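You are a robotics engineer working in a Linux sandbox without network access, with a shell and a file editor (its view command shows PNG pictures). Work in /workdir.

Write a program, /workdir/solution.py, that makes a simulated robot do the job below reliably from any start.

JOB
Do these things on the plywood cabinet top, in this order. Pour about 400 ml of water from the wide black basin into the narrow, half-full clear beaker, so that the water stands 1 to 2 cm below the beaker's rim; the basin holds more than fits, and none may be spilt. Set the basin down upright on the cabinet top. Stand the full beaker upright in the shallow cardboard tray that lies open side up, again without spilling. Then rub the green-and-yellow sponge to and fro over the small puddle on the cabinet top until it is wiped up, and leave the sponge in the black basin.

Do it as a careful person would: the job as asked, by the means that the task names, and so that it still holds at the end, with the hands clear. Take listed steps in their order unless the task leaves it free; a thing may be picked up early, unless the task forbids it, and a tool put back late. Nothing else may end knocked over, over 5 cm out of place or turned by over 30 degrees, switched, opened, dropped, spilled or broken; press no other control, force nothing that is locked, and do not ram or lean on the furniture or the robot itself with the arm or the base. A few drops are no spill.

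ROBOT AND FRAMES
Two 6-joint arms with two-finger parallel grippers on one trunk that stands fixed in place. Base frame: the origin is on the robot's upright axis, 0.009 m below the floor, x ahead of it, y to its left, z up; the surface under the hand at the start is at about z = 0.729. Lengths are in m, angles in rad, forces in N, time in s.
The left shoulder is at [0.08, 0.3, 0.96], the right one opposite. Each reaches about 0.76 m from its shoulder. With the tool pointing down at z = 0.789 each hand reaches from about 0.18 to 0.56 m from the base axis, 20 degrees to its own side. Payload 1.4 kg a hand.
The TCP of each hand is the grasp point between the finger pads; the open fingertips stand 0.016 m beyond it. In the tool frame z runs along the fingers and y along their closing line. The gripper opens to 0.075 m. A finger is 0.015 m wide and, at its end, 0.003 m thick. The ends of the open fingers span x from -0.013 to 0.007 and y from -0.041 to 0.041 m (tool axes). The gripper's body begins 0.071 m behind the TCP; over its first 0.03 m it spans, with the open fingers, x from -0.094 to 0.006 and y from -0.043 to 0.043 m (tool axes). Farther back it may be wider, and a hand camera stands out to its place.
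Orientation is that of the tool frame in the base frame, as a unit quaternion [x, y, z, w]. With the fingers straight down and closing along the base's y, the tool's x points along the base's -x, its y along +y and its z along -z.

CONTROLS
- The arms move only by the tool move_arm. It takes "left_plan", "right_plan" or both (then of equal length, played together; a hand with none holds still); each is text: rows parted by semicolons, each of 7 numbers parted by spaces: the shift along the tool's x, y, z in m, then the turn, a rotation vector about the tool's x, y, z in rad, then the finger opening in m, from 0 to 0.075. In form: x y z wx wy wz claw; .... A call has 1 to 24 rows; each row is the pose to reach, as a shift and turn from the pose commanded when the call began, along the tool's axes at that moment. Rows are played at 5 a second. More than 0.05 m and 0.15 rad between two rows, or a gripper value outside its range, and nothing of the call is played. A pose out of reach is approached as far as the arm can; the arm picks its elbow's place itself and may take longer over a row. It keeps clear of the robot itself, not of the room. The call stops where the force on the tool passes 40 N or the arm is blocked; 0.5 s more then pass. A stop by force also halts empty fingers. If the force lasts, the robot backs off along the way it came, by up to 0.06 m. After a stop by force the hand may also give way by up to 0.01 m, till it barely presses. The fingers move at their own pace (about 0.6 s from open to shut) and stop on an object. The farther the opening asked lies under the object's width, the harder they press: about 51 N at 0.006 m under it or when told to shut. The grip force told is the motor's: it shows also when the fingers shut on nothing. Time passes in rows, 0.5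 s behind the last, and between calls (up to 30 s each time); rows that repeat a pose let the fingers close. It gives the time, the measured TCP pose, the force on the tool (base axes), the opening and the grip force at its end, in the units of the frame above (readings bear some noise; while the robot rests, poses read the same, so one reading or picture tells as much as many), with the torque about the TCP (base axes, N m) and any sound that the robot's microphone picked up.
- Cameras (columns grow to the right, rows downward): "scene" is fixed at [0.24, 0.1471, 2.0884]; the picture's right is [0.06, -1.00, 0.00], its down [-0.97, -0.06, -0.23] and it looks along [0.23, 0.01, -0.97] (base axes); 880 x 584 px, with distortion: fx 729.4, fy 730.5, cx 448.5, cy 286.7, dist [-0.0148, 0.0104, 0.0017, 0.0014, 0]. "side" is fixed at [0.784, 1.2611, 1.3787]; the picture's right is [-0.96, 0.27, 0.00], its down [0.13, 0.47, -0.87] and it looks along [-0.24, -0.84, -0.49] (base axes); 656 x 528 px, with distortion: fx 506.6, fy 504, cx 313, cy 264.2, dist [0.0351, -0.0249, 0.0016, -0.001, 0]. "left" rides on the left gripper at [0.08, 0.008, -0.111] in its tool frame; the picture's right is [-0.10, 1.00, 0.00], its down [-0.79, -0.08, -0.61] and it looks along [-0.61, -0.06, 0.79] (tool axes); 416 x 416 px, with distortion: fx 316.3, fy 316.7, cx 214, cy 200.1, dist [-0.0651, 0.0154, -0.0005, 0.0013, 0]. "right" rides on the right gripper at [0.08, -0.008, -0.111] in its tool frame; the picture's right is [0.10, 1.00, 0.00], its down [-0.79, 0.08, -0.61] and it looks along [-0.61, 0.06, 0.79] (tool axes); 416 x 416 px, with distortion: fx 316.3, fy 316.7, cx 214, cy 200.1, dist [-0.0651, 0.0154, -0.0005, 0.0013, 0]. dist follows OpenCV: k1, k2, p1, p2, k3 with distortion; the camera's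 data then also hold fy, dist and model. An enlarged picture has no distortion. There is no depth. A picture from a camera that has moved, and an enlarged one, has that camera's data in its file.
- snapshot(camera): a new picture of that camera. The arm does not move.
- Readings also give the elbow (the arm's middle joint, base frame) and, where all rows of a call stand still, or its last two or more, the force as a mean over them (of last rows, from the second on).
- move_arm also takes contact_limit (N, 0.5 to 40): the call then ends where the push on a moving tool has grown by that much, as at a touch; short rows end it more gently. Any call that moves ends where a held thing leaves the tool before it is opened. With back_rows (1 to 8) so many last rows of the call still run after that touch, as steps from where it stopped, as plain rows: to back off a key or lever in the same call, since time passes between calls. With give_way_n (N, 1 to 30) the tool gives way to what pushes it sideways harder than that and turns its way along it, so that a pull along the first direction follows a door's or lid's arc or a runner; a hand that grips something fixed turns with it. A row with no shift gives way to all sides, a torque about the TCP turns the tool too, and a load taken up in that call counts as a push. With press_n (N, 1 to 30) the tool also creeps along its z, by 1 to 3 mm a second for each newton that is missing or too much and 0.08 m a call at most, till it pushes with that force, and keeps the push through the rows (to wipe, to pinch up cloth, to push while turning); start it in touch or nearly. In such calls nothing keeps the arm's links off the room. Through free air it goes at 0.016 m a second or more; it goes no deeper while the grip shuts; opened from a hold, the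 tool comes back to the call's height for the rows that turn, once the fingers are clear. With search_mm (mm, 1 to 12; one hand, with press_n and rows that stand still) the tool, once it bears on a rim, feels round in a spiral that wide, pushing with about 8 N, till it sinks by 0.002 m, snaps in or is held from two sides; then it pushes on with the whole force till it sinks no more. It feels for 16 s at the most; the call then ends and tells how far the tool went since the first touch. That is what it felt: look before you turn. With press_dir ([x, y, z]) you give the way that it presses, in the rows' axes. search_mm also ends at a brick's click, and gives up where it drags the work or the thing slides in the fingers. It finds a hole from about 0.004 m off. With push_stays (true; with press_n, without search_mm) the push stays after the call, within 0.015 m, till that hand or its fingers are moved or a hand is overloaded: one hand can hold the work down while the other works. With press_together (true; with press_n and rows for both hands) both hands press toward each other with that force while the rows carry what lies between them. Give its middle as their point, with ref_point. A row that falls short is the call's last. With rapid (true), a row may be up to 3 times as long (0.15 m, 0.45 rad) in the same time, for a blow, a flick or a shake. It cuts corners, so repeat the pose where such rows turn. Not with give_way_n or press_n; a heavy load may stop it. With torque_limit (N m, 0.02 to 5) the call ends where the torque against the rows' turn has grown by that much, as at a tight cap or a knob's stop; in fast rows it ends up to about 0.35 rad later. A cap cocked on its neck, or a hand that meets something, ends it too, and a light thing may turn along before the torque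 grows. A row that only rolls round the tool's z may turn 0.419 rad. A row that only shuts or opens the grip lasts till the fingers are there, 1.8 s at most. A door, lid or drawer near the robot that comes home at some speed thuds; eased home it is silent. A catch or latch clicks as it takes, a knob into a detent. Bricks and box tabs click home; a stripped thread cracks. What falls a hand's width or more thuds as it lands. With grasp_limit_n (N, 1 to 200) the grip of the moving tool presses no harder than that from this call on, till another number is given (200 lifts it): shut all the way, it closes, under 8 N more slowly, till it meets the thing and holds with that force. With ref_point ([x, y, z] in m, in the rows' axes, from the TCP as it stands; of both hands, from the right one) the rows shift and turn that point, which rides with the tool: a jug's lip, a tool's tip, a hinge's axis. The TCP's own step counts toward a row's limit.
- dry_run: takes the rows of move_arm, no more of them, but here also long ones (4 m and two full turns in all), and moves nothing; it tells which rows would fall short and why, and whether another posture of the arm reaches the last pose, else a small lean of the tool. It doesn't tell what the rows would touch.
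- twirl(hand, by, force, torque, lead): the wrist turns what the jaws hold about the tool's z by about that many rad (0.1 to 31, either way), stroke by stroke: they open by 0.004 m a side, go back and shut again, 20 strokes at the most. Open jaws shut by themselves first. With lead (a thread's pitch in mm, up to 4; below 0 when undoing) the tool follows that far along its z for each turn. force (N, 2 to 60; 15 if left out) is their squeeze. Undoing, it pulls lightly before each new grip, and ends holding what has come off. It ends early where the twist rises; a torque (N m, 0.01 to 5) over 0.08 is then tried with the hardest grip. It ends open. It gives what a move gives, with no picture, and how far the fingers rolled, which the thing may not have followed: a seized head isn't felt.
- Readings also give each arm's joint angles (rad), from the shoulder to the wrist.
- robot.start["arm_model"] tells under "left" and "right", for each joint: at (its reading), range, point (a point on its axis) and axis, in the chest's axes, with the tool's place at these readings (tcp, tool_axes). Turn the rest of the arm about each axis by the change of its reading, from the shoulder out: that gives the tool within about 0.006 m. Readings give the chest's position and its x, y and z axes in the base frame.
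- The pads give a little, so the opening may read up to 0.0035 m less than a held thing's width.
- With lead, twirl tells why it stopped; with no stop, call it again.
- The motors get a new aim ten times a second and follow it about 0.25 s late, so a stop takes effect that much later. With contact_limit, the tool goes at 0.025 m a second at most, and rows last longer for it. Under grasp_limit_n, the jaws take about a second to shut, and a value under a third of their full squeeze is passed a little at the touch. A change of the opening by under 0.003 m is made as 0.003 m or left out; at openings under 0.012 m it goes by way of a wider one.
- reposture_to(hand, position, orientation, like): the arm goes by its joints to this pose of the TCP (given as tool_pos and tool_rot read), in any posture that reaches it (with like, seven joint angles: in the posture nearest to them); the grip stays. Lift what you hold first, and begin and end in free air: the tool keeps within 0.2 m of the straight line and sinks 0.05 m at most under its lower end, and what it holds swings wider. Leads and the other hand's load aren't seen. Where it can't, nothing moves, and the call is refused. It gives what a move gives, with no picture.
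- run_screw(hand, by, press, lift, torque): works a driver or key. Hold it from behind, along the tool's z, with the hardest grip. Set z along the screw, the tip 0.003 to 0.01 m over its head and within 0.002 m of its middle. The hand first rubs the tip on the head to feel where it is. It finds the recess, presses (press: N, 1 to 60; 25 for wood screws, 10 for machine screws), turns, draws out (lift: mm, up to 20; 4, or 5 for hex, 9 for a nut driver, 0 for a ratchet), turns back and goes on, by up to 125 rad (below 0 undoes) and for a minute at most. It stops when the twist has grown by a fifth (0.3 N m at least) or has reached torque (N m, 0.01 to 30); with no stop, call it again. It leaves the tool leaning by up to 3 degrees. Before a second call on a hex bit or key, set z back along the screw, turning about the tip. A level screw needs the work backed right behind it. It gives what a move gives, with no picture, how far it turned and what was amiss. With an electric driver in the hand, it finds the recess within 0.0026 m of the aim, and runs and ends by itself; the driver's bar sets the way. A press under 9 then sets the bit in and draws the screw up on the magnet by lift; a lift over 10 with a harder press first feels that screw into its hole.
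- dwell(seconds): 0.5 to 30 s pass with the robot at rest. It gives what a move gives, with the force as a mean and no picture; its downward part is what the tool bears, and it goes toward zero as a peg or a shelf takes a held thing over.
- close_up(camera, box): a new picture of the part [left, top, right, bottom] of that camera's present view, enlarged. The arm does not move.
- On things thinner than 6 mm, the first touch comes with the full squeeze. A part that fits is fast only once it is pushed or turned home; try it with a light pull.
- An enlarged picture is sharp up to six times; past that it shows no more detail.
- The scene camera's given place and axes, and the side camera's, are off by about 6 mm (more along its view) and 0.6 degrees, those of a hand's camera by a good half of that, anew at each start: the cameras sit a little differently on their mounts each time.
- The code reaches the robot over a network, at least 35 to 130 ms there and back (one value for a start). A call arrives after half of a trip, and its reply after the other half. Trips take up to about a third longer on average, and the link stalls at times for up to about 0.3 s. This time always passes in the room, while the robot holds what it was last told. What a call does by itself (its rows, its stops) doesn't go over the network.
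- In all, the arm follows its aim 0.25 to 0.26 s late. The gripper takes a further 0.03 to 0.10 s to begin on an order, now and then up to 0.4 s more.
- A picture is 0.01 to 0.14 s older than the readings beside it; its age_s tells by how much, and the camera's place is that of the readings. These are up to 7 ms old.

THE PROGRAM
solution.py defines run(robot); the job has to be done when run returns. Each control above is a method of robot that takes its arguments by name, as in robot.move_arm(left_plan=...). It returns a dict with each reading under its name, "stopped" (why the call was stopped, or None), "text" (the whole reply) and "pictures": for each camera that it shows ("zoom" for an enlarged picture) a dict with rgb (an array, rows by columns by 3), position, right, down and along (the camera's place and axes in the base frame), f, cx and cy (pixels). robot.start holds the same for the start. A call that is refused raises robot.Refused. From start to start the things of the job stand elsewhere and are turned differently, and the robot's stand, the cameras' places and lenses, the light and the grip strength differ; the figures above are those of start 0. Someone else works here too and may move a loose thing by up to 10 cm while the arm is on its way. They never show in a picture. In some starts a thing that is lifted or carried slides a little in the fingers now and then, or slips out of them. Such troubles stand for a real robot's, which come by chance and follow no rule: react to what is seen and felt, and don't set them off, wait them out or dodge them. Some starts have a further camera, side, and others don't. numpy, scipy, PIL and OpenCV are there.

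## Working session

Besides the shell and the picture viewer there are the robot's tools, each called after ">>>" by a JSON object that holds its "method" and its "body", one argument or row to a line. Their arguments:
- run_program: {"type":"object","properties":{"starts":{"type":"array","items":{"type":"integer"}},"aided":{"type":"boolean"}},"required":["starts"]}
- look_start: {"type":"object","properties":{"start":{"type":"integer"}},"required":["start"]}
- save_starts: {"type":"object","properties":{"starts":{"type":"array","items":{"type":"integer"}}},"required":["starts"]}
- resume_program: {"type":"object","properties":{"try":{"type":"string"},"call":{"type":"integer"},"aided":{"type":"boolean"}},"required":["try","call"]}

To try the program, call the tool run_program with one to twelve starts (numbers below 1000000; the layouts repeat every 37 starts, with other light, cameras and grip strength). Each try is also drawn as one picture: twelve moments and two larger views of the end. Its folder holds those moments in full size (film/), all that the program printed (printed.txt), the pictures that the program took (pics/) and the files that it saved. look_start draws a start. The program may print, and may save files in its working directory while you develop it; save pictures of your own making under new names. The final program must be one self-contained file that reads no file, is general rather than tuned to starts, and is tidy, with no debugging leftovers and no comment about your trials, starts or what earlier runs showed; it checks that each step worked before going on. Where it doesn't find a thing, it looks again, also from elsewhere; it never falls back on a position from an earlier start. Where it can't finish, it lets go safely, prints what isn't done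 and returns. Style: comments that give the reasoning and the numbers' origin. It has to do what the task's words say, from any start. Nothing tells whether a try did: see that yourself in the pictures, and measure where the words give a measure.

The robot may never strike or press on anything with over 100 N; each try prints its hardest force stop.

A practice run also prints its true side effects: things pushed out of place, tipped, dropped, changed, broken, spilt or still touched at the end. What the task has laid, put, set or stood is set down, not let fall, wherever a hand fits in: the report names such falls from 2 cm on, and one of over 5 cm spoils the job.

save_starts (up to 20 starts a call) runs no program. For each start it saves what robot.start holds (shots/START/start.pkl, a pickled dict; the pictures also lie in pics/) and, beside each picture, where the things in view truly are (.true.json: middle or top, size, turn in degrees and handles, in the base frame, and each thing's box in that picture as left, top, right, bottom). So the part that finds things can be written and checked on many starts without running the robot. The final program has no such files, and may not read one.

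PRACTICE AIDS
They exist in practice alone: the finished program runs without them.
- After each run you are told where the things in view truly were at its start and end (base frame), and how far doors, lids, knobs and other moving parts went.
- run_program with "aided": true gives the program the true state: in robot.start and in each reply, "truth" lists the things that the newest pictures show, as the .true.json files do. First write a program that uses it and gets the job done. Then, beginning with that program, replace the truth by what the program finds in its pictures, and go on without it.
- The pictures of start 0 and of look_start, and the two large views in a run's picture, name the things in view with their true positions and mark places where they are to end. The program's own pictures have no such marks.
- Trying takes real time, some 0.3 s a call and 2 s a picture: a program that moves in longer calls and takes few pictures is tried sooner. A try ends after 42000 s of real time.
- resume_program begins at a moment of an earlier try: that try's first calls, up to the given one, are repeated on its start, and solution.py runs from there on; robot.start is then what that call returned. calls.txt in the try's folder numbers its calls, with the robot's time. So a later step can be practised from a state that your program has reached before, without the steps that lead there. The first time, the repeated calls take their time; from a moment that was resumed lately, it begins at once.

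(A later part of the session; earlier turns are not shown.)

>>> {"method": "run_program", "body": {
  "starts": [2,4,5,7,8,9,10,11],
  "aided": true
}}

```text
start 2: the program ran to its end; ended at 466 s after 389 calls; force stops 0; side effects: sponge was laid on the spill, not wiped over it; picture: runs/016_start2/film.png
truly, at the start (base frame, m): black plastic basin middle [0.656, 0.172, 0.774], turned 69.0 degrees; milky plastic beaker middle [0.516, -0.026, 0.791], turned 4.0 degrees; plywood cabinet top top [0.728, 0.239, 0.721], turned -89.0 degrees; hollow top [0.578, -0.294, 0.724], turned -93.0 degrees; sponge middle [0.47, 0.202, 0.737]; near end wall middle [0.42, -0.287, 0.741], turned to 89.2 degrees (shut 90.0, open 0.0); near left corner tab middle [0.361, 0.277, 0.731], turned to 0.0 degrees (shut 92.0, open 0.0); near left corner tab middle [0.362, 0.275, 0.726], turned to -0.0 degrees (shut 92.0, open 0.0); near left corner tab middle [0.36, 0.275, 0.724], turned to -0.0 degrees (shut 92.0, open 0.0); near left corner tab middle [0.357, 0.278, 0.722], turned to 0.0 degrees (shut 92.0, open 0.0); near right corner tab middle [0.412, -0.39, 0.739], turned to 89.2 degrees (shut 92.0, open 0.0); near left corner tab middle [0.422, -0.184, 0.743], turned to 89.2 degrees (shut 92.0, open 0.0); near end wall middle [0.349, 0.402, 0.731], turned to -8.5 degrees (shut 90.0, open 0.0); near end wall middle [0.349, 0.4, 0.726], turned to 0.0 degrees (shut 90.0, open 0.0); near end wall middle [0.35, 0.4, 0.724], turned to 0.0 degrees (shut 90.0, open 0.0); near end wall middle [0.347, 0.404, 0.722], turned to 0.0 degrees (shut 90.0, open 0.0)
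truly, at the end (base frame, m): black plastic basin middle [0.651, 0.133, 0.774], turned 65.0 degrees; milky plastic beaker middle [0.528, -0.263, 0.794], turned -19.0 degrees; plywood cabinet top top [0.728, 0.239, 0.721], turned -89.0 degrees; sponge middle [0.47, 0.202, 0.737]; near right corner tab middle [0.344, 0.528, 0.731], turned to 0.0 degrees (shut 92.0, open 0.0); near right corner tab middle [0.342, 0.526, 0.726], turned to -0.0 degrees (shut 92.0, open 0.0); near left corner tab middle [0.336, 0.613, 0.741], turned to 0.0 degrees (shut 92.0, open 0.0); near left corner tab middle [0.336, 0.608, 0.737], turned to -0.0 degrees (shut 92.0, open 0.0); near right corner tab middle [0.343, 0.53, 0.722], turned to 0.0 degrees (shut 92.0, open 0.0); near left corner tab middle [0.327, 0.621, 0.735], turned to -0.0 degrees (shut 92.0, open 0.0); near end wall middle [0.349, 0.402, 0.731], turned to -8.5 degrees (shut 90.0, open 0.0); near end wall middle [0.349, 0.4, 0.726], turned to 0.0 degrees (shut 90.0, open 0.0); near end wall middle [0.347, 0.404, 0.722], turned to 0.0 degrees (shut 90.0, open 0.0); near right corner tab middle [0.415, -0.386, 0.739], turned to 89.2 degrees (shut 92.0, open 0.0); near end wall middle [0.331, 0.738, 0.737], turned to -0.0 degrees (shut 90.0, open 0.0); near end wall middle [0.334, 0.743, 0.741], turned to -6.2 degrees (shut 90.0, open 0.0)
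truly, parts that move: near end wall turns from 90 (shut) to 0 (open) degrees: 89.2 at the start, 89.2 to 89.2 on the way, 89.2 at the end; near left corner tab turns from 92 (shut) to 0 (open) degrees: 0 at the start, 0 to 0 on the way, 0 at the end; near left corner tab turns from 92 (shut) to 0 (open) degrees: -0 at the start, -0 to -0 on the way, -0 at the end; near left corner tab turns from 92 (shut) to 0 (open) degrees: -0 at the start, -0 to -0 on the way, -0 at the end; near left corner tab turns from 92 (shut) to 0 (open) degrees: 0 at the start, 0 to 0 on the way, 0 at the end; near right corner tab turns from 92 (shut) to 0 (open) degrees: 89.2 at the start, 89.2 to 89.2 on the way, 89.2 at the end; near left corner tab turns from 92 (shut) to 0 (open) degrees: 89.2 at the start, 89.2 to 89.2 on the way, 89.2 at the end; near end wall turns from 90 (shut) to 0 (open) degrees: -8.5 at the start, -8.5 to -8.5 on the way, -8.5 at the end
Trouble in standing the beaker in the tray: the beaker doesn't stand in the tray.
Trouble in standing the beaker in the tray: the beaker doesn't stand in the tray.
Trouble in standing the beaker in the tray: the beaker doesn't stand in the tray.
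Trouble in standing the beaker in the tray: the beaker doesn't stand in the tray.
Trouble in standing the beaker in the tray: the beaker doesn't stand in the tray.
Not done: standing the beaker in the tray, wiping up the puddle, leaving the sponge in the basin.

start 4: the program ran to its end; ended at 310 s after 234 calls; force stops 0; side effects: none; picture: runs/016_start4/film.png
truly, at the start (base frame, m): black plastic basin middle [0.68, 0.122, 0.778], turned -85.0 degrees; milky plastic beaker middle [0.477, 0.01, 0.794], turned 30.0 degrees; plywood cabinet top top [0.689, 0.279, 0.724], turned -90.0 degrees; hollow top [0.445, -0.219, 0.727], turned 174.0 degrees; sponge middle [0.432, 0.247, 0.741]; far end wall middle [0.427, -0.376, 0.744], turned to 89.2 degrees (shut 90.0, open 0.0); near left corner tab middle [0.323, 0.323, 0.735], turned to 0.0 degrees (shut 92.0, open 0.0); near left corner tab middle [0.324, 0.32, 0.73], turned to -0.0 degrees (shut 92.0, open 0.0); near left corner tab middle [0.323, 0.321, 0.728], turned to -0.0 degrees (shut 92.0, open 0.0); left side wall middle [0.49, 0.329, 0.735], turned to -8.5 degrees (shut 90.0, open 0.0); left side wall middle [0.491, 0.329, 0.73], turned to -0.0 degrees (shut 90.0, open 0.0); right side wall middle [0.329, -0.206, 0.743], turned to 82.4 degrees (shut 90.0, open 0.0); left side wall middle [0.489, 0.325, 0.728], turned to -0.0 degrees (shut 90.0, open 0.0); upturned empty lid middle [0.445, -0.219, 0.726], turned 174.0 degrees; left side wall middle [0.486, 0.329, 0.725], turned to -0.0 degrees (shut 90.0, open 0.0); left side wall middle [0.561, -0.232, 0.745], turned to 82.4 degrees (shut 90.0, open 0.0)
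truly, at the end (base frame, m): black plastic basin middle [0.652, 0.127, 0.778], turned -98.0 degrees; milky plastic beaker middle [0.468, -0.172, 0.798], turned 0.0 degrees; plywood cabinet top top [0.689, 0.279, 0.724], turned -90.0 degrees; hollow top [0.445, -0.219, 0.728], turned 174.0 degrees; sponge middle [0.656, 0.122, 0.745]; near end wall middle [0.314, 0.448, 0.735], turned to -8.5 degrees (shut 90.0, open 0.0); near right corner tab middle [0.31, 0.574, 0.735], turned to 0.0 degrees (shut 92.0, open 0.0); near right corner tab middle [0.309, 0.572, 0.73], turned to -0.0 degrees (shut 92.0, open 0.0); near end wall middle [0.314, 0.446, 0.73], turned to 0.0 degrees (shut 90.0, open 0.0); near end wall middle [0.314, 0.446, 0.728], turned to 0.0 degrees (shut 90.0, open 0.0); near end wall middle [0.311, 0.45, 0.725], turned to 0.0 degrees (shut 90.0, open 0.0); near right corner tab middle [0.31, 0.576, 0.725], turned to 0.0 degrees (shut 92.0, open 0.0); near left corner tab middle [0.305, 0.659, 0.745], turned to 0.0 degrees (shut 92.0, open 0.0); near left corner tab middle [0.304, 0.655, 0.741], turned to -0.0 degrees (shut 92.0, open 0.0); near left corner tab middle [0.296, 0.667, 0.739], turned to -0.0 degrees (shut 92.0, open 0.0); near left corner tab middle [0.323, 0.323, 0.735], turned to 0.0 degrees (shut 92.0, open 0.0)
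truly, parts that move: far end wall turns from 90 (shut) to 0 (open) degrees: 89.2 at the start, 89.2 to 89.2 on the way, 89.2 at the end; near left corner tab turns from 92 (shut) to 0 (open) degrees: 0 at the start, 0 to 0 on the way, 0 at the end; near left corner tab turns from 92 (shut) to 0 (open) degrees: -0 at the start, -0 to -0 on the way, -0 at the end; near left corner tab turns from 92 (shut) to 0 (open) degrees: -0 at the start, -0 to -0 on the way, -0 at the end; left side wall turns from 90 (shut) to 0 (open) degrees: -8.5 at the start, -8.5 to -8.5 on the way, -8.5 at the end; left side wall turns from 90 (shut) to 0 (open) degrees: -0 at the start, -0 to -0 on the way, -0 at the end; right side wall turns from 90 (shut) to 0 (open) degrees: 82.4 at the start, 82.4 to 89.5 on the way, 89.5 at the end; left side wall turns from 90 (shut) to 0 (open) degrees: -0 at the start, -0 to -0 on the way, -0 at the end
Trouble in wiping up the puddle: the sponge is no longer where it was.

start 5: the program ran to its end; ended at 319 s after 236 calls; force stops 0; side effects: sponge was laid on the spill, not wiped over it; picture: runs/016_start5/film.png
truly, at the start (base frame, m): black plastic basin middle [0.673, 0.13, 0.773], turned -99.0 degrees; milky plastic beaker middle [0.457, -0.045, 0.789], turned -128.0 degrees; plywood cabinet top top [0.696, 0.206, 0.719], turned -96.0 degrees; hollow top [0.426, -0.295, 0.723], turned 95.0 degrees; sponge middle [0.523, 0.16, 0.736]; upturned empty lid middle [0.426, -0.295, 0.722], turned 95.0 degrees; near left corner tab middle [0.336, 0.285, 0.73], turned to 0.0 degrees (shut 92.0, open 0.0); near left corner tab middle [0.337, 0.283, 0.725], turned to -0.0 degrees (shut 92.0, open 0.0); near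 left corner tab middle [0.332, 0.287, 0.72], turned to 0.0 degrees (shut 92.0, open 0.0); left side wall middle [0.435, -0.41, 0.739], turned to 82.4 degrees (shut 90.0, open 0.0); right side wall middle [0.416, -0.179, 0.739], turned to 82.4 degrees (shut 90.0, open 0.0); left side wall middle [0.502, 0.276, 0.73], turned to -8.5 degrees (shut 90.0, open 0.0); far end wall middle [0.268, -0.307, 0.738], turned to 89.2 degrees (shut 90.0, open 0.0); left side wall middle [0.503, 0.275, 0.725], turned to -0.0 degrees (shut 90.0, open 0.0); left side wall middle [0.498, 0.276, 0.72], turned to -0.0 degrees (shut 90.0, open 0.0); left side wall middle [0.501, 0.272, 0.723], turned to -0.0 degrees (shut 90.0, open 0.0)
truly, at the end (base frame, m): black plastic basin middle [0.649, 0.014, 0.773], turned -94.0 degrees; milky plastic beaker middle [0.397, -0.241, 0.792], turned -151.0 degrees; plywood cabinet top top [0.696, 0.206, 0.719], turned -96.0 degrees; hollow top [0.426, -0.295, 0.723], turned 95.0 degrees; sponge middle [0.523, 0.16, 0.736]; near right corner tab middle [0.347, 0.537, 0.73], turned to 0.0 degrees (shut 92.0, open 0.0); near right corner tab middle [0.345, 0.535, 0.725], turned to -0.0 degrees (shut 92.0, open 0.0); near right corner tab middle [0.346, 0.538, 0.72], turned to 0.0 degrees (shut 92.0, open 0.0); near left corner tab middle [0.349, 0.622, 0.74], turned to 0.0 degrees (shut 92.0, open 0.0); near left corner tab middle [0.348, 0.617, 0.736], turned to -0.0 degrees (shut 92.0, open 0.0); near end wall middle [0.339, 0.411, 0.73], turned to -8.5 degrees (shut 90.0, open 0.0); near left corner tab middle [0.341, 0.631, 0.734], turned to -0.0 degrees (shut 92.0, open 0.0); near left corner tab middle [0.34, 0.628, 0.729], turned to 0.0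 degrees (shut 92.0, open 0.0); near end wall middle [0.338, 0.409, 0.725], turned to 0.0 degrees (shut 90.0, open 0.0); near end wall middle [0.336, 0.413, 0.72], turned to 0.0 degrees (shut 90.0, open 0.0); near end wall middle [0.339, 0.409, 0.723], turned to 0.0 degrees (shut 90.0, open 0.0)
truly, parts that move: near left corner tab turns from 92 (shut) to 0 (open) degrees: 0 at the start, 0 to 0 on the way, 0 at the end; near left corner tab turns from 92 (shut) to 0 (open) degrees: -0 at the start, -0 to -0 on the way, -0 at the end; near left corner tab turns from 92 (shut) to 0 (open) degrees: 0 at the start, 0 to 0 on the way, 0 at the end; left side wall turns from 90 (shut) to 0 (open) degrees: 82.4 at the start, 82.4 to 82.4 on the way, 82.4 at the end; right side wall turns from 90 (shut) to 0 (open) degrees: 82.4 at the start, 82.4 to 89.5 on the way, 82.4 at the end; left side wall turns from 90 (shut) to 0 (open) degrees: -8.5 at the start, -8.5 to -8.5 on the way, -8.5 at the end; far end wall turns from 90 (shut) to 0 (open) degrees: 89.2 at the start, -46 to 89.2 on the way, 89.2 at the end; left side wall turns from 90 (shut) to 0 (open) degrees: -0 at the start, -0 to -0 on the way, -0 at the end
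Trouble in wiping up the puddle: the sponge is no longer where it was.
Trouble in wiping up the puddle: the sponge is no longer where it was.
Trouble in wiping up the puddle: the sponge is no longer where it was.
Trouble in wiping up the puddle: the sponge is no longer where it was.
Trouble in wiping up the puddle: the sponge is no longer where it was.
Not done: wiping up the puddle, leaving the sponge in the basin.

start 7: the program ran to its end; ended at 289 s after 218 calls; force stops 0; side effects: none; picture: runs/016_start7/film.png
truly, at the start (base frame, m): black plastic basin middle [0.716, 0.157, 0.78], turned -176.0 degrees; milky plastic beaker middle [0.538, 0.002, 0.796], turned -1.0 degrees; plywood cabinet top top [0.728, 0.264, 0.726], turned -90.0 degrees; hollow top [0.477, -0.234, 0.73], turned -177.0 degrees; sponge middle [0.46, 0.199, 0.743]; near left corner tab middle [0.362, 0.308, 0.737], turned to 0.0 degrees (shut 92.0, open 0.0); right side wall middle [0.36, -0.241, 0.745], turned to 82.4 degrees (shut 90.0, open 0.0); near left corner tab middle [0.363, 0.306, 0.732], turned to -0.0 degrees (shut 92.0, open 0.0); near left corner tab middle [0.361, 0.306, 0.73], turned to -0.0 degrees (shut 92.0, open 0.0); near left corner tab middle [0.358, 0.309, 0.727], turned to 0.0 degrees (shut 92.0, open 0.0); far right corner tab middle [0.383, -0.401, 0.745], turned to 89.2 degrees (shut 92.0, open 0.0); upturned empty lid middle [0.477, -0.234, 0.728], turned -177.0 degrees; far end wall middle [0.486, -0.392, 0.746], turned to 89.2 degrees (shut 90.0, open 0.0); left side wall middle [0.528, 0.315, 0.737], turned to -8.5 degrees (shut 90.0, open 0.0); left side wall middle [0.529, 0.314, 0.732], turned to -0.0 degrees (shut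 90.0, open 0.0); left side wall middle [0.524, 0.314, 0.727], turned to -0.0 degrees (shut 90.0, open 0.0)
truly, at the end (base frame, m): black plastic basin middle [0.66, 0.167, 0.78], turned 137.0 degrees; milky plastic beaker middle [0.49, -0.163, 0.8], turned -24.0 degrees; plywood cabinet top top [0.728, 0.264, 0.726], turned -90.0 degrees; hollow top [0.477, -0.234, 0.73], turned -177.0 degrees; sponge middle [0.664, 0.163, 0.747]; near right corner tab middle [0.349, 0.56, 0.737], turned to 0.0 degrees (shut 92.0, open 0.0); near right corner tab middle [0.348, 0.557, 0.732], turned to -0.0 degrees (shut 92.0, open 0.0); near end wall middle [0.352, 0.434, 0.737], turned to -8.5 degrees (shut 90.0, open 0.0); near right corner tab middle [0.348, 0.561, 0.727], turned to 0.0 degrees (shut 92.0, open 0.0); near end wall middle [0.352, 0.431, 0.732], turned to 0.0 degrees (shut 90.0, open 0.0); near end wall middle [0.353, 0.432, 0.73], turned to 0.0 degrees (shut 90.0, open 0.0); near end wall middle [0.35, 0.435, 0.727], turned to 0.0 degrees (shut 90.0, open 0.0); near left corner tab middle [0.343, 0.645, 0.747], turned to 0.0 degrees (shut 92.0, open 0.0); near left corner tab middle [0.343, 0.64, 0.743], turned to -0.0 degrees (shut 92.0, open 0.0); near left corner tab middle [0.335, 0.653, 0.741], turned to -0.0 degrees (shut 92.0, open 0.0); near left corner tab middle [0.333, 0.65, 0.736], turned to 0.0 degrees (shut 92.0, open 0.0)
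truly, parts that move: near left corner tab turns from 92 (shut) to 0 (open) degrees: 0 at the start, 0 to 0 on the way, 0 at the end; right side wall turns from 90 (shut) to 0 (open) degrees: 82.4 at the start, 82.4 to 89.5 on the way, 89.4 at the end; near left corner tab turns from 92 (shut) to 0 (open) degrees: -0 at the start, -0 to -0 on the way, -0 at the end; near left corner tab turns from 92 (shut) to 0 (open) degrees: -0 at the start, -0 to -0 on the way, -0 at the end; near left corner tab turns from 92 (shut) to 0 (open) degrees: 0 at the start, 0 to 0 on the way, 0 at the end; far right corner tab turns from 92 (shut) to 0 (open) degrees: 89.2 at the start, 89.2 to 89.2 on the way, 89.2 at the end; far end wall turns from 90 (shut) to 0 (open) degrees: 89.2 at the start, -46 to 89.2 on the way, 89.2 at the end; left side wall turns from 90 (shut) to 0 (open) degrees: -8.5 at the start, -8.5 to -8.5 on the way, -8.5 at the end

start 8: the program ran to its end; ended at 581 s after 486 calls; force stops 0; side effects: sponge was laid on the spill, not wiped over it; picture: runs/016_start8/film.png
truly, at the start (base frame, m): black plastic basin middle [0.59, 0.182, 0.766], turned 2.0 degrees; milky plastic beaker middle [0.519, -0.044, 0.783], turned -89.0 degrees; plywood cabinet top top [0.717, 0.234, 0.712], turned -88.0 degrees; hollow top [0.553, -0.292, 0.716], turned -72.0 degrees; sponge middle [0.412, 0.174, 0.729]; near end wall middle [0.402, -0.343, 0.731], turned to 89.2 degrees (shut 90.0, open 0.0); near left corner tab middle [0.367, -0.246, 0.731], turned to 89.2 degrees (shut 92.0, open 0.0); near left corner tab middle [0.349, 0.265, 0.723], turned to 0.0 degrees (shut 92.0, open 0.0); near left corner tab middle [0.351,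 0.262, 0.718], turned to -0.0 degrees (shut 92.0, open 0.0); near left corner tab middle [0.349, 0.263, 0.716], turned to -0.0 degrees (shut 92.0, open 0.0); near left corner tab middle [0.346, 0.266, 0.714], turned to 0.0 degrees (shut 92.0, open 0.0); near end wall middle [0.336, 0.39, 0.723], turned to -8.5 degrees (shut 90.0, open 0.0); near end wall middle [0.335, 0.388, 0.718], turned to 0.0 degrees (shut 90.0, open 0.0); near end wall middle [0.336, 0.388, 0.716], turned to 0.0 degrees (shut 90.0, open 0.0); left side wall middle [0.515, 0.277, 0.723], turned to -8.5 degrees (shut 90.0, open 0.0); near end wall middle [0.333, 0.391, 0.714], turned to 0.0 degrees (shut 90.0, open 0.0)
truly, at the end (base frame, m): black plastic basin middle [0.606, 0.16, 0.766], turned 0.0 degrees; milky plastic beaker middle [0.512, -0.25, 0.786], turned -130.0 degrees; plywood cabinet top top [0.717, 0.234, 0.712], turned -88.0 degrees; hollow top [0.553, -0.293, 0.716], turned -71.0 degrees; sponge middle [0.412, 0.174, 0.729]; near right corner tab middle [0.328, 0.516, 0.723], turned to 0.0 degrees (shut 92.0, open 0.0); near left corner tab middle [0.319, 0.601, 0.733], turned to 0.0 degrees (shut 92.0, open 0.0); near right corner tab middle [0.326, 0.513, 0.718], turned to -0.0 degrees (shut 92.0, open 0.0); near left corner tab middle [0.319, 0.596, 0.729], turned to -0.0 degrees (shut 92.0, open 0.0); near right corner tab middle [0.327, 0.517, 0.714], turned to 0.0 degrees (shut 92.0, open 0.0); near left corner tab middle [0.31, 0.608, 0.727], turned to -0.0 degrees (shut 92.0, open 0.0); near end wall middle [0.336, 0.39, 0.723], turned to -8.5 degrees (shut 90.0, open 0.0); near end wall middle [0.335, 0.388, 0.718], turned to 0.0 degrees (shut 90.0, open 0.0);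 near end wall middle [0.333, 0.391, 0.714], turned to 0.0 degrees (shut 90.0, open 0.0); near end wall middle [0.336, 0.388, 0.716], turned to 0.0 degrees (shut 90.0, open 0.0); near right corner tab middle [0.434, -0.442, 0.731], turned to 89.2 degrees (shut 92.0, open 0.0)
truly, parts that move: near end wall turns from 90 (shut) to 0 (open) degrees: 89.2 at the start, 89.2 to 89.2 on the way, 89.2 at the end; near left corner tab turns from 92 (shut) to 0 (open) degrees: 89.2 at the start, 89.2 to 89.2 on the way, 89.2 at the end; near left corner tab turns from 92 (shut) to 0 (open) degrees: 0 at the start, 0 to 0 on the way, 0 at the end; near left corner tab turns from 92 (shut) to 0 (open) degrees: -0 at the start, -0 to -0 on the way, -0 at the end; near left corner tab turns from 92 (shut) to 0 (open) degrees: -0 at the start, -0 to -0 on the way, -0 at the end; near left corner tab turns from 92 (shut) to 0 (open) degrees: 0 at the start, 0 to 0 on the way, 0 at the end; near end wall turns from 90 (shut) to 0 (open) degrees: -8.5 at the start, -8.5 to -8.5 on the way, -8.5 at the end; near end wall turns from 90 (shut) to 0 (open) degrees: 0 at the start, 0 to 0 on the way, 0 at the end
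Trouble in standing the beaker in the tray: the beaker doesn't stand in the tray.
Trouble in standing the beaker in the tray: the beaker doesn't stand in the tray.
Trouble in standing the beaker in the tray: the beaker doesn't stand in the tray.
Trouble in standing the beaker in the tray: the beaker doesn't stand in the tray.
Trouble in wiping up the puddle: the sponge is no longer where it was.
Trouble in wiping up the puddle: the sponge is no longer where it was.
Trouble in wiping up the puddle: the sponge is no longer where it was.
Trouble in wiping up the puddle: the sponge is no longer where it was.
Trouble in wiping up the puddle: the sponge is no longer where it was.
Not done: wiping up the puddle, leaving the sponge in the basin.

start 9: the program ran to its end; ended at 433 s after 344 calls; force stops 0; side effects: spilled 17 ml or g; sponge was laid on the spill, not wiped over it; something was spilt; picture: runs/016_start9/film.png
truly, at the start (base frame, m): black plastic basin middle [0.655, 0.234, 0.773], turned -95.0 degrees; milky plastic beaker middle [0.547, 0.022, 0.79], turned 75.0 degrees; plywood cabinet top top [0.726, 0.307, 0.72], turned -86.0 degrees; hollow top [0.528, -0.236, 0.723], turned 86.0 degrees; sponge middle [0.408, 0.25, 0.736]; far left corner tab middle [0.36, -0.326, 0.738], turned to 89.2 degrees (shut 92.0, open 0.0); far end wall middle [0.37, -0.224, 0.738], turned to 89.2 degrees (shut 90.0, open 0.0); near left corner tab middle [0.357, 0.324, 0.73], turned to 0.0 degrees (shut 92.0, open 0.0); near left corner tab middle [0.359, 0.322, 0.725], turned to -0.0 degrees (shut 92.0, open 0.0); near left corner tab middle [0.357, 0.322, 0.723], turned to -0.0 degrees (shut 92.0, open 0.0); left side wall middle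 [0.519, -0.351, 0.739], turned to 82.4 degrees (shut 90.0, open 0.0); left side wall middle [0.523, 0.343, 0.731], turned to -8.5 degrees (shut 90.0, open 0.0); left side wall middle [0.524, 0.342, 0.725], turned to -0.0 degrees (shut 90.0, open 0.0); left side wall middle [0.523, 0.339, 0.723], turned to -0.0 degrees (shut 90.0, open 0.0); left side wall middle [0.519, 0.342, 0.721], turned to -0.0 degrees (shut 90.0, open 0.0); upturned empty lid middle [0.528, -0.236, 0.722], turned 86.0 degrees
truly, at the end (base frame, m): black plastic basin middle [0.64, 0.222, 0.773], turned -108.0 degrees; milky plastic beaker middle [0.483, -0.219, 0.793], turned 63.0 degrees; plywood cabinet top top [0.726, 0.307, 0.72], turned -86.0 degrees; hollow top [0.531, -0.24, 0.723], turned 84.0 degrees; sponge middle [0.408, 0.25, 0.736]; near right corner tab middle [0.326, 0.574, 0.73], turned to 0.0 degrees (shut 92.0, open 0.0); near right corner tab middle [0.324, 0.571, 0.725], turned to -0.0 degrees (shut 92.0, open 0.0); near end wall middle [0.339, 0.448, 0.731], turned to -8.5 degrees (shut 90.0, open 0.0); near right corner tab middle [0.325, 0.575, 0.721], turned to 0.0 degrees (shut 92.0, open 0.0); near end wall middle [0.339, 0.446, 0.725], turned to 0.0 degrees (shut 90.0, open 0.0); near end wall middle [0.339, 0.447, 0.723], turned to 0.0 degrees (shut 90.0, open 0.0); near end wall middle [0.336, 0.45, 0.721], turned to 0.0 degrees (shut 90.0, open 0.0); near left corner tab middle [0.314, 0.658, 0.74], turned to 0.0 degrees (shut 92.0, open 0.0); near left corner tab middle [0.313, 0.653, 0.736], turned to -0.0 degrees (shut 92.0, open 0.0); near left corner tab middle [0.304, 0.665, 0.734], turned to -0.0 degrees (shut 92.0, open 0.0); near left corner tab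 middle [0.303, 0.662, 0.73], turned to 0.0 degrees (shut 92.0, open 0.0)
truly, parts that move: far left corner tab turns from 92 (shut) to 0 (open) degrees: 89.2 at the start, -46 to 89.2 on the way, 89.2 at the end; far end wall turns from 90 (shut) to 0 (open) degrees: 89.2 at the start, -46 to 89.2 on the way, 89.2 at the end; near left corner tab turns from 92 (shut) to 0 (open) degrees: 0 at the start, 0 to 0 on the way, 0 at the end; near left corner tab turns from 92 (shut) to 0 (open) degrees: -0 at the start, -0 to -0 on the way, -0 at the end; near left corner tab turns from 92 (shut) to 0 (open) degrees: -0 at the start, -0 to -0 on the way, -0 at the end; left side wall turns from 90 (shut) to 0 (open) degrees: 82.4 at the start, 82.4 to 82.4 on the way, 82.4 at the end; left side wall turns from 90 (shut) to 0 (open) degrees: -8.5 at the start, -8.5 to -8.5 on the way, -8.5 at the end; left side wall turns from 90 (shut) to 0 (open) degrees: -0 at the start, -0 to -0 on the way, -0 at the end
Trouble in standing the beaker in the tray: the beaker doesn't stand in the tray.
Trouble in standing the beaker in the tray: the beaker has slipped out of the fingers.
Trouble in wiping up the puddle: the sponge is no longer where it was.
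Trouble in wiping up the puddle: the sponge is no longer where it was.
Trouble in wiping up the puddle: the sponge is no longer where it was.
Trouble in wiping up the puddle: the sponge is no longer where it was.
Trouble in wiping up the puddle: the sponge is no longer where it was.
Not done: wiping up the puddle, leaving the sponge in the basin.

start 10: the program ran to its end; ended at 307 s after 237 calls; force stops 0; side effects: sponge was laid on the spill, not wiped over it; picture: runs/016_start10/film.png
truly, at the start (base frame, m): black plastic basin middle [0.659, 0.172, 0.775], turned 102.0 degrees; milky plastic beaker middle [0.528, -0.025, 0.792], turned -54.0 degrees; plywood cabinet top top [0.74, 0.238, 0.722], turned -91.0 degrees; hollow top [0.54, -0.3, 0.725], turned 66.0 degrees; sponge middle [0.478, 0.19, 0.738]; far left corner tab middle [0.351, -0.328, 0.74], turned to 89.2 degrees (shut 92.0, open 0.0); near left corner tab middle [0.374, 0.284, 0.732], turned to 0.0 degrees (shut 92.0, open 0.0); far end wall middle [0.395, -0.235, 0.742], turned to 89.2 degrees (shut 90.0, open 0.0); near left corner tab middle [0.375, 0.282, 0.727], turned to -0.0 degrees (shut 92.0, open 0.0); near left corner tab middle [0.373, 0.282, 0.725], turned to -0.0 degrees (shut 92.0, open 0.0); near left corner tab middle [0.37, 0.285, 0.723], turned to 0.0 degrees (shut 92.0, open 0.0); near end wall middle [0.365, 0.41, 0.732], turned to -8.5 degrees (shut 90.0, open 0.0); near end wall middle [0.365, 0.407, 0.727], turned to 0.0 degrees (shut 90.0, open 0.0); near end wall middle [0.366, 0.408, 0.725], turned to 0.0 degrees (shut 90.0, open 0.0); near end wall middle [0.363, 0.411, 0.723], turned to 0.0 degrees (shut 90.0, open 0.0); left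 side wall middle [0.492, -0.406, 0.74], turned to 82.4 degrees (shut 90.0, open 0.0)
truly, at the end (base frame, m): black plastic basin middle [0.664, 0.157, 0.775], turned 108.0 degrees; milky plastic beaker middle [0.499, -0.26, 0.795], turned -87.0 degrees; plywood cabinet top top [0.74, 0.238, 0.722], turned -91.0 degrees; hollow top [0.54, -0.3, 0.725], turned 66.0 degrees; sponge middle [0.478, 0.19, 0.738]; near right corner tab middle [0.363, 0.536, 0.732], turned to 0.0 degrees (shut 92.0, open 0.0); near right corner tab middle [0.361, 0.533, 0.727], turned to -0.0 degrees (shut 92.0, open 0.0); near left corner tab middle [0.357, 0.621, 0.742], turned to 0.0 degrees (shut 92.0, open 0.0); near right corner tab middle [0.362, 0.537, 0.723], turned to 0.0 degrees (shut 92.0, open 0.0); near left corner tab middle [0.357, 0.616, 0.738], turned to -0.0 degrees (shut 92.0, open 0.0); near left corner tab middle [0.349, 0.629, 0.736], turned to -0.0 degrees (shut 92.0, open 0.0); near end wall middle [0.365, 0.41, 0.732], turned to -8.5 degrees (shut 90.0, open 0.0); near end wall middle [0.365, 0.407, 0.727], turned to 0.0 degrees (shut 90.0, open 0.0); near end wall middle [0.363, 0.411, 0.723], turned to 0.0 degrees (shut 90.0, open 0.0); far left corner tab middle [0.351, -0.328, 0.74], turned to 89.2 degrees (shut 92.0, open 0.0); near end wall middle [0.354, 0.746, 0.738], turned to -0.0 degrees (shut 90.0, open 0.0)
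truly, parts that move: far left corner tab turns from 92 (shut) to 0 (open) degrees: 89.2 at the start, 89.2 to 89.2 on the way, 89.2 at the end; near left corner tab turns from 92 (shut) to 0 (open) degrees: 0 at the start, 0 to 0 on the way, 0 at the end; far end wall turns from 90 (shut) to 0 (open) degrees: 89.2 at the start, -46 to 89.2 on the way, -46 at the end; near left corner tab turns from 92 (shut) to 0 (open) degrees: -0 at the start, -0 to -0 on the way, -0 at the end; near left corner tab turns from 92 (shut) to 0 (open) degrees: -0 at the start, -0 to -0 on the way, -0 at the end; near left corner tab turns from 92 (shut) to 0 (open) degrees: 0 at the start, 0 to 0 on the way, 0 at the end; near end wall turns from 90 (shut) to 0 (open) degrees: -8.5 at the start, -8.5 to -8.5 on the way, -8.5 at the end; near end wall turns from 90 (shut) to 0 (open) degrees: 0 at the start, 0 to 0 on the way, 0 at the end
Trouble in wiping up the puddle: the sponge is no longer where it was.
Trouble in wiping up the puddle: the sponge is no longer where it was.
Trouble in wiping up the puddle: the sponge is no longer where it was.
Trouble in wiping up the puddle: the sponge is no longer where it was.
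Trouble in wiping up the puddle: the sponge is no longer where it was.
Not done: wiping up the puddle, leaving the sponge in the basin.

start 11: the program ran to its end; ended at 307 s after 240 calls; force stops 0; side effects: sponge was laid on the spill, not wiped over it; picture: runs/016_start11/film.png
truly, at the start (base frame, m): black plastic basin middle [0.58, 0.192, 0.776], turned -2.0 degrees; milky plastic beaker middle [0.476, -0.017, 0.792], turned -18.0 degrees; plywood cabinet top top [0.675, 0.23, 0.722], turned -93.0 degrees; hollow top [0.391, -0.28, 0.725], turned -70.0 degrees; sponge middle [0.412, 0.191, 0.738]; upturned empty lid middle [0.391, -0.28, 0.724], turned -70.0 degrees; right side wall middle [0.431, -0.389, 0.742], turned to 82.4 degrees (shut 90.0, open 0.0); left side wall middle [0.477, 0.29, 0.733], turned to -8.5 degrees (shut 90.0, open 0.0); near left corner tab middle [0.311, 0.29, 0.732], turned to 0.0 degrees (shut 92.0, open 0.0); left side wall middle [0.478, 0.289, 0.728], turned to -0.0 degrees (shut 90.0, open 0.0); left side wall middle [0.477, 0.286, 0.725], turned to -0.0 degrees (shut 90.0, open 0.0); left side wall middle [0.35, -0.171, 0.741], turned to 82.4 degrees (shut 90.0, open 0.0); flat tray blank middle [0.476, 0.417, 0.73], turned 91.0 degrees; near end wall middle [0.307, 0.416, 0.733], turned to -8.5 degrees (shut 90.0, open 0.0); far end wall middle [0.539, -0.225, 0.743], turned to 89.2 degrees (shut 90.0, open 0.0); near end wall middle [0.306, 0.413, 0.728], turned to 0.0 degrees (shut 90.0, open 0.0)
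truly, at the end (base frame, m): black plastic basin middle [0.605, 0.17, 0.776], turned -4.0 degrees; milky plastic beaker middle [0.448, -0.233, 0.796], turned -44.0 degrees; plywood cabinet top top [0.675, 0.23, 0.722], turned -93.0 degrees; hollow top [0.391, -0.28, 0.725], turned -70.0 degrees; sponge middle [0.412, 0.191, 0.738]; near right corner tab middle [0.309, 0.542, 0.732], turned to 0.0 degrees (shut 92.0, open 0.0); near right corner tab middle [0.307, 0.54, 0.728], turned to -0.0 degrees (shut 92.0, open 0.0); near right corner tab middle [0.308, 0.544, 0.723], turned to 0.0 degrees (shut 92.0, open 0.0); near left corner tab middle [0.306, 0.627, 0.743], turned to 0.0 degrees (shut 92.0, open 0.0); near left corner tab middle [0.306, 0.622, 0.739], turned to -0.0 degrees (shut 92.0, open 0.0); near end wall middle [0.307, 0.416, 0.733], turned to -8.5 degrees (shut 90.0, open 0.0); near left corner tab middle [0.298, 0.635, 0.736], turned to -0.0 degrees (shut 92.0, open 0.0); near end wall middle [0.306, 0.413, 0.728], turned to 0.0 degrees (shut 90.0, open 0.0); near end wall middle [0.304, 0.417, 0.723], turned to 0.0 degrees (shut 90.0, open 0.0); near end wall middle [0.242, -0.335, 0.74], turned to 89.2 degrees (shut 90.0, open 0.0); right side wall middle [0.431, -0.389, 0.742], turned to 82.4 degrees (shut 90.0, open 0.0)
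truly, parts that move: right side wall turns from 90 (shut) to 0 (open) degrees: 82.4 at the start, 82.4 to 89.5 on the way, 82.4 at the end; left side wall turns from 90 (shut) to 0 (open) degrees: -8.5 at the start, -8.5 to -8.5 on the way, -8.5 at the end; near left corner tab turns from 92 (shut) to 0 (open) degrees: 0 at the start, 0 to 89.2 on the way, 0 at the end; left side wall turns from 90 (shut) to 0 (open) degrees: -0 at the start, -0 to -0 on the way, -0 at the end; left side wall turns from 90 (shut) to 0 (open) degrees: -0 at the start, -0 to -0 on the way, -0 at the end; left side wall turns from 90 (shut) to 0 (open) degrees: 82.4 at the start, 82.4 to 82.4 on the way, 82.4 at the end; near end wall turns from 90 (shut) to 0 (open) degrees: -8.5 at the start, -8.5 to -8.5 on the way, -8.5 at the end; far end wall turns from 90 (shut) to 0 (open) degrees: 89.2 at the start, -46 to 89.2 on the way, 89.2 at the end
Trouble in wiping up the puddle: the sponge is no longer where it was.
Trouble in wiping up the puddle: the sponge is no longer where it was.
Trouble in wiping up the puddle: the sponge is no longer where it was.
Trouble in wiping up the puddle: the sponge is no longer where it was.
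Trouble in wiping up the puddle: the sponge is no longer where it was.
Not done: wiping up the puddle, leaving the sponge in the basin.
```

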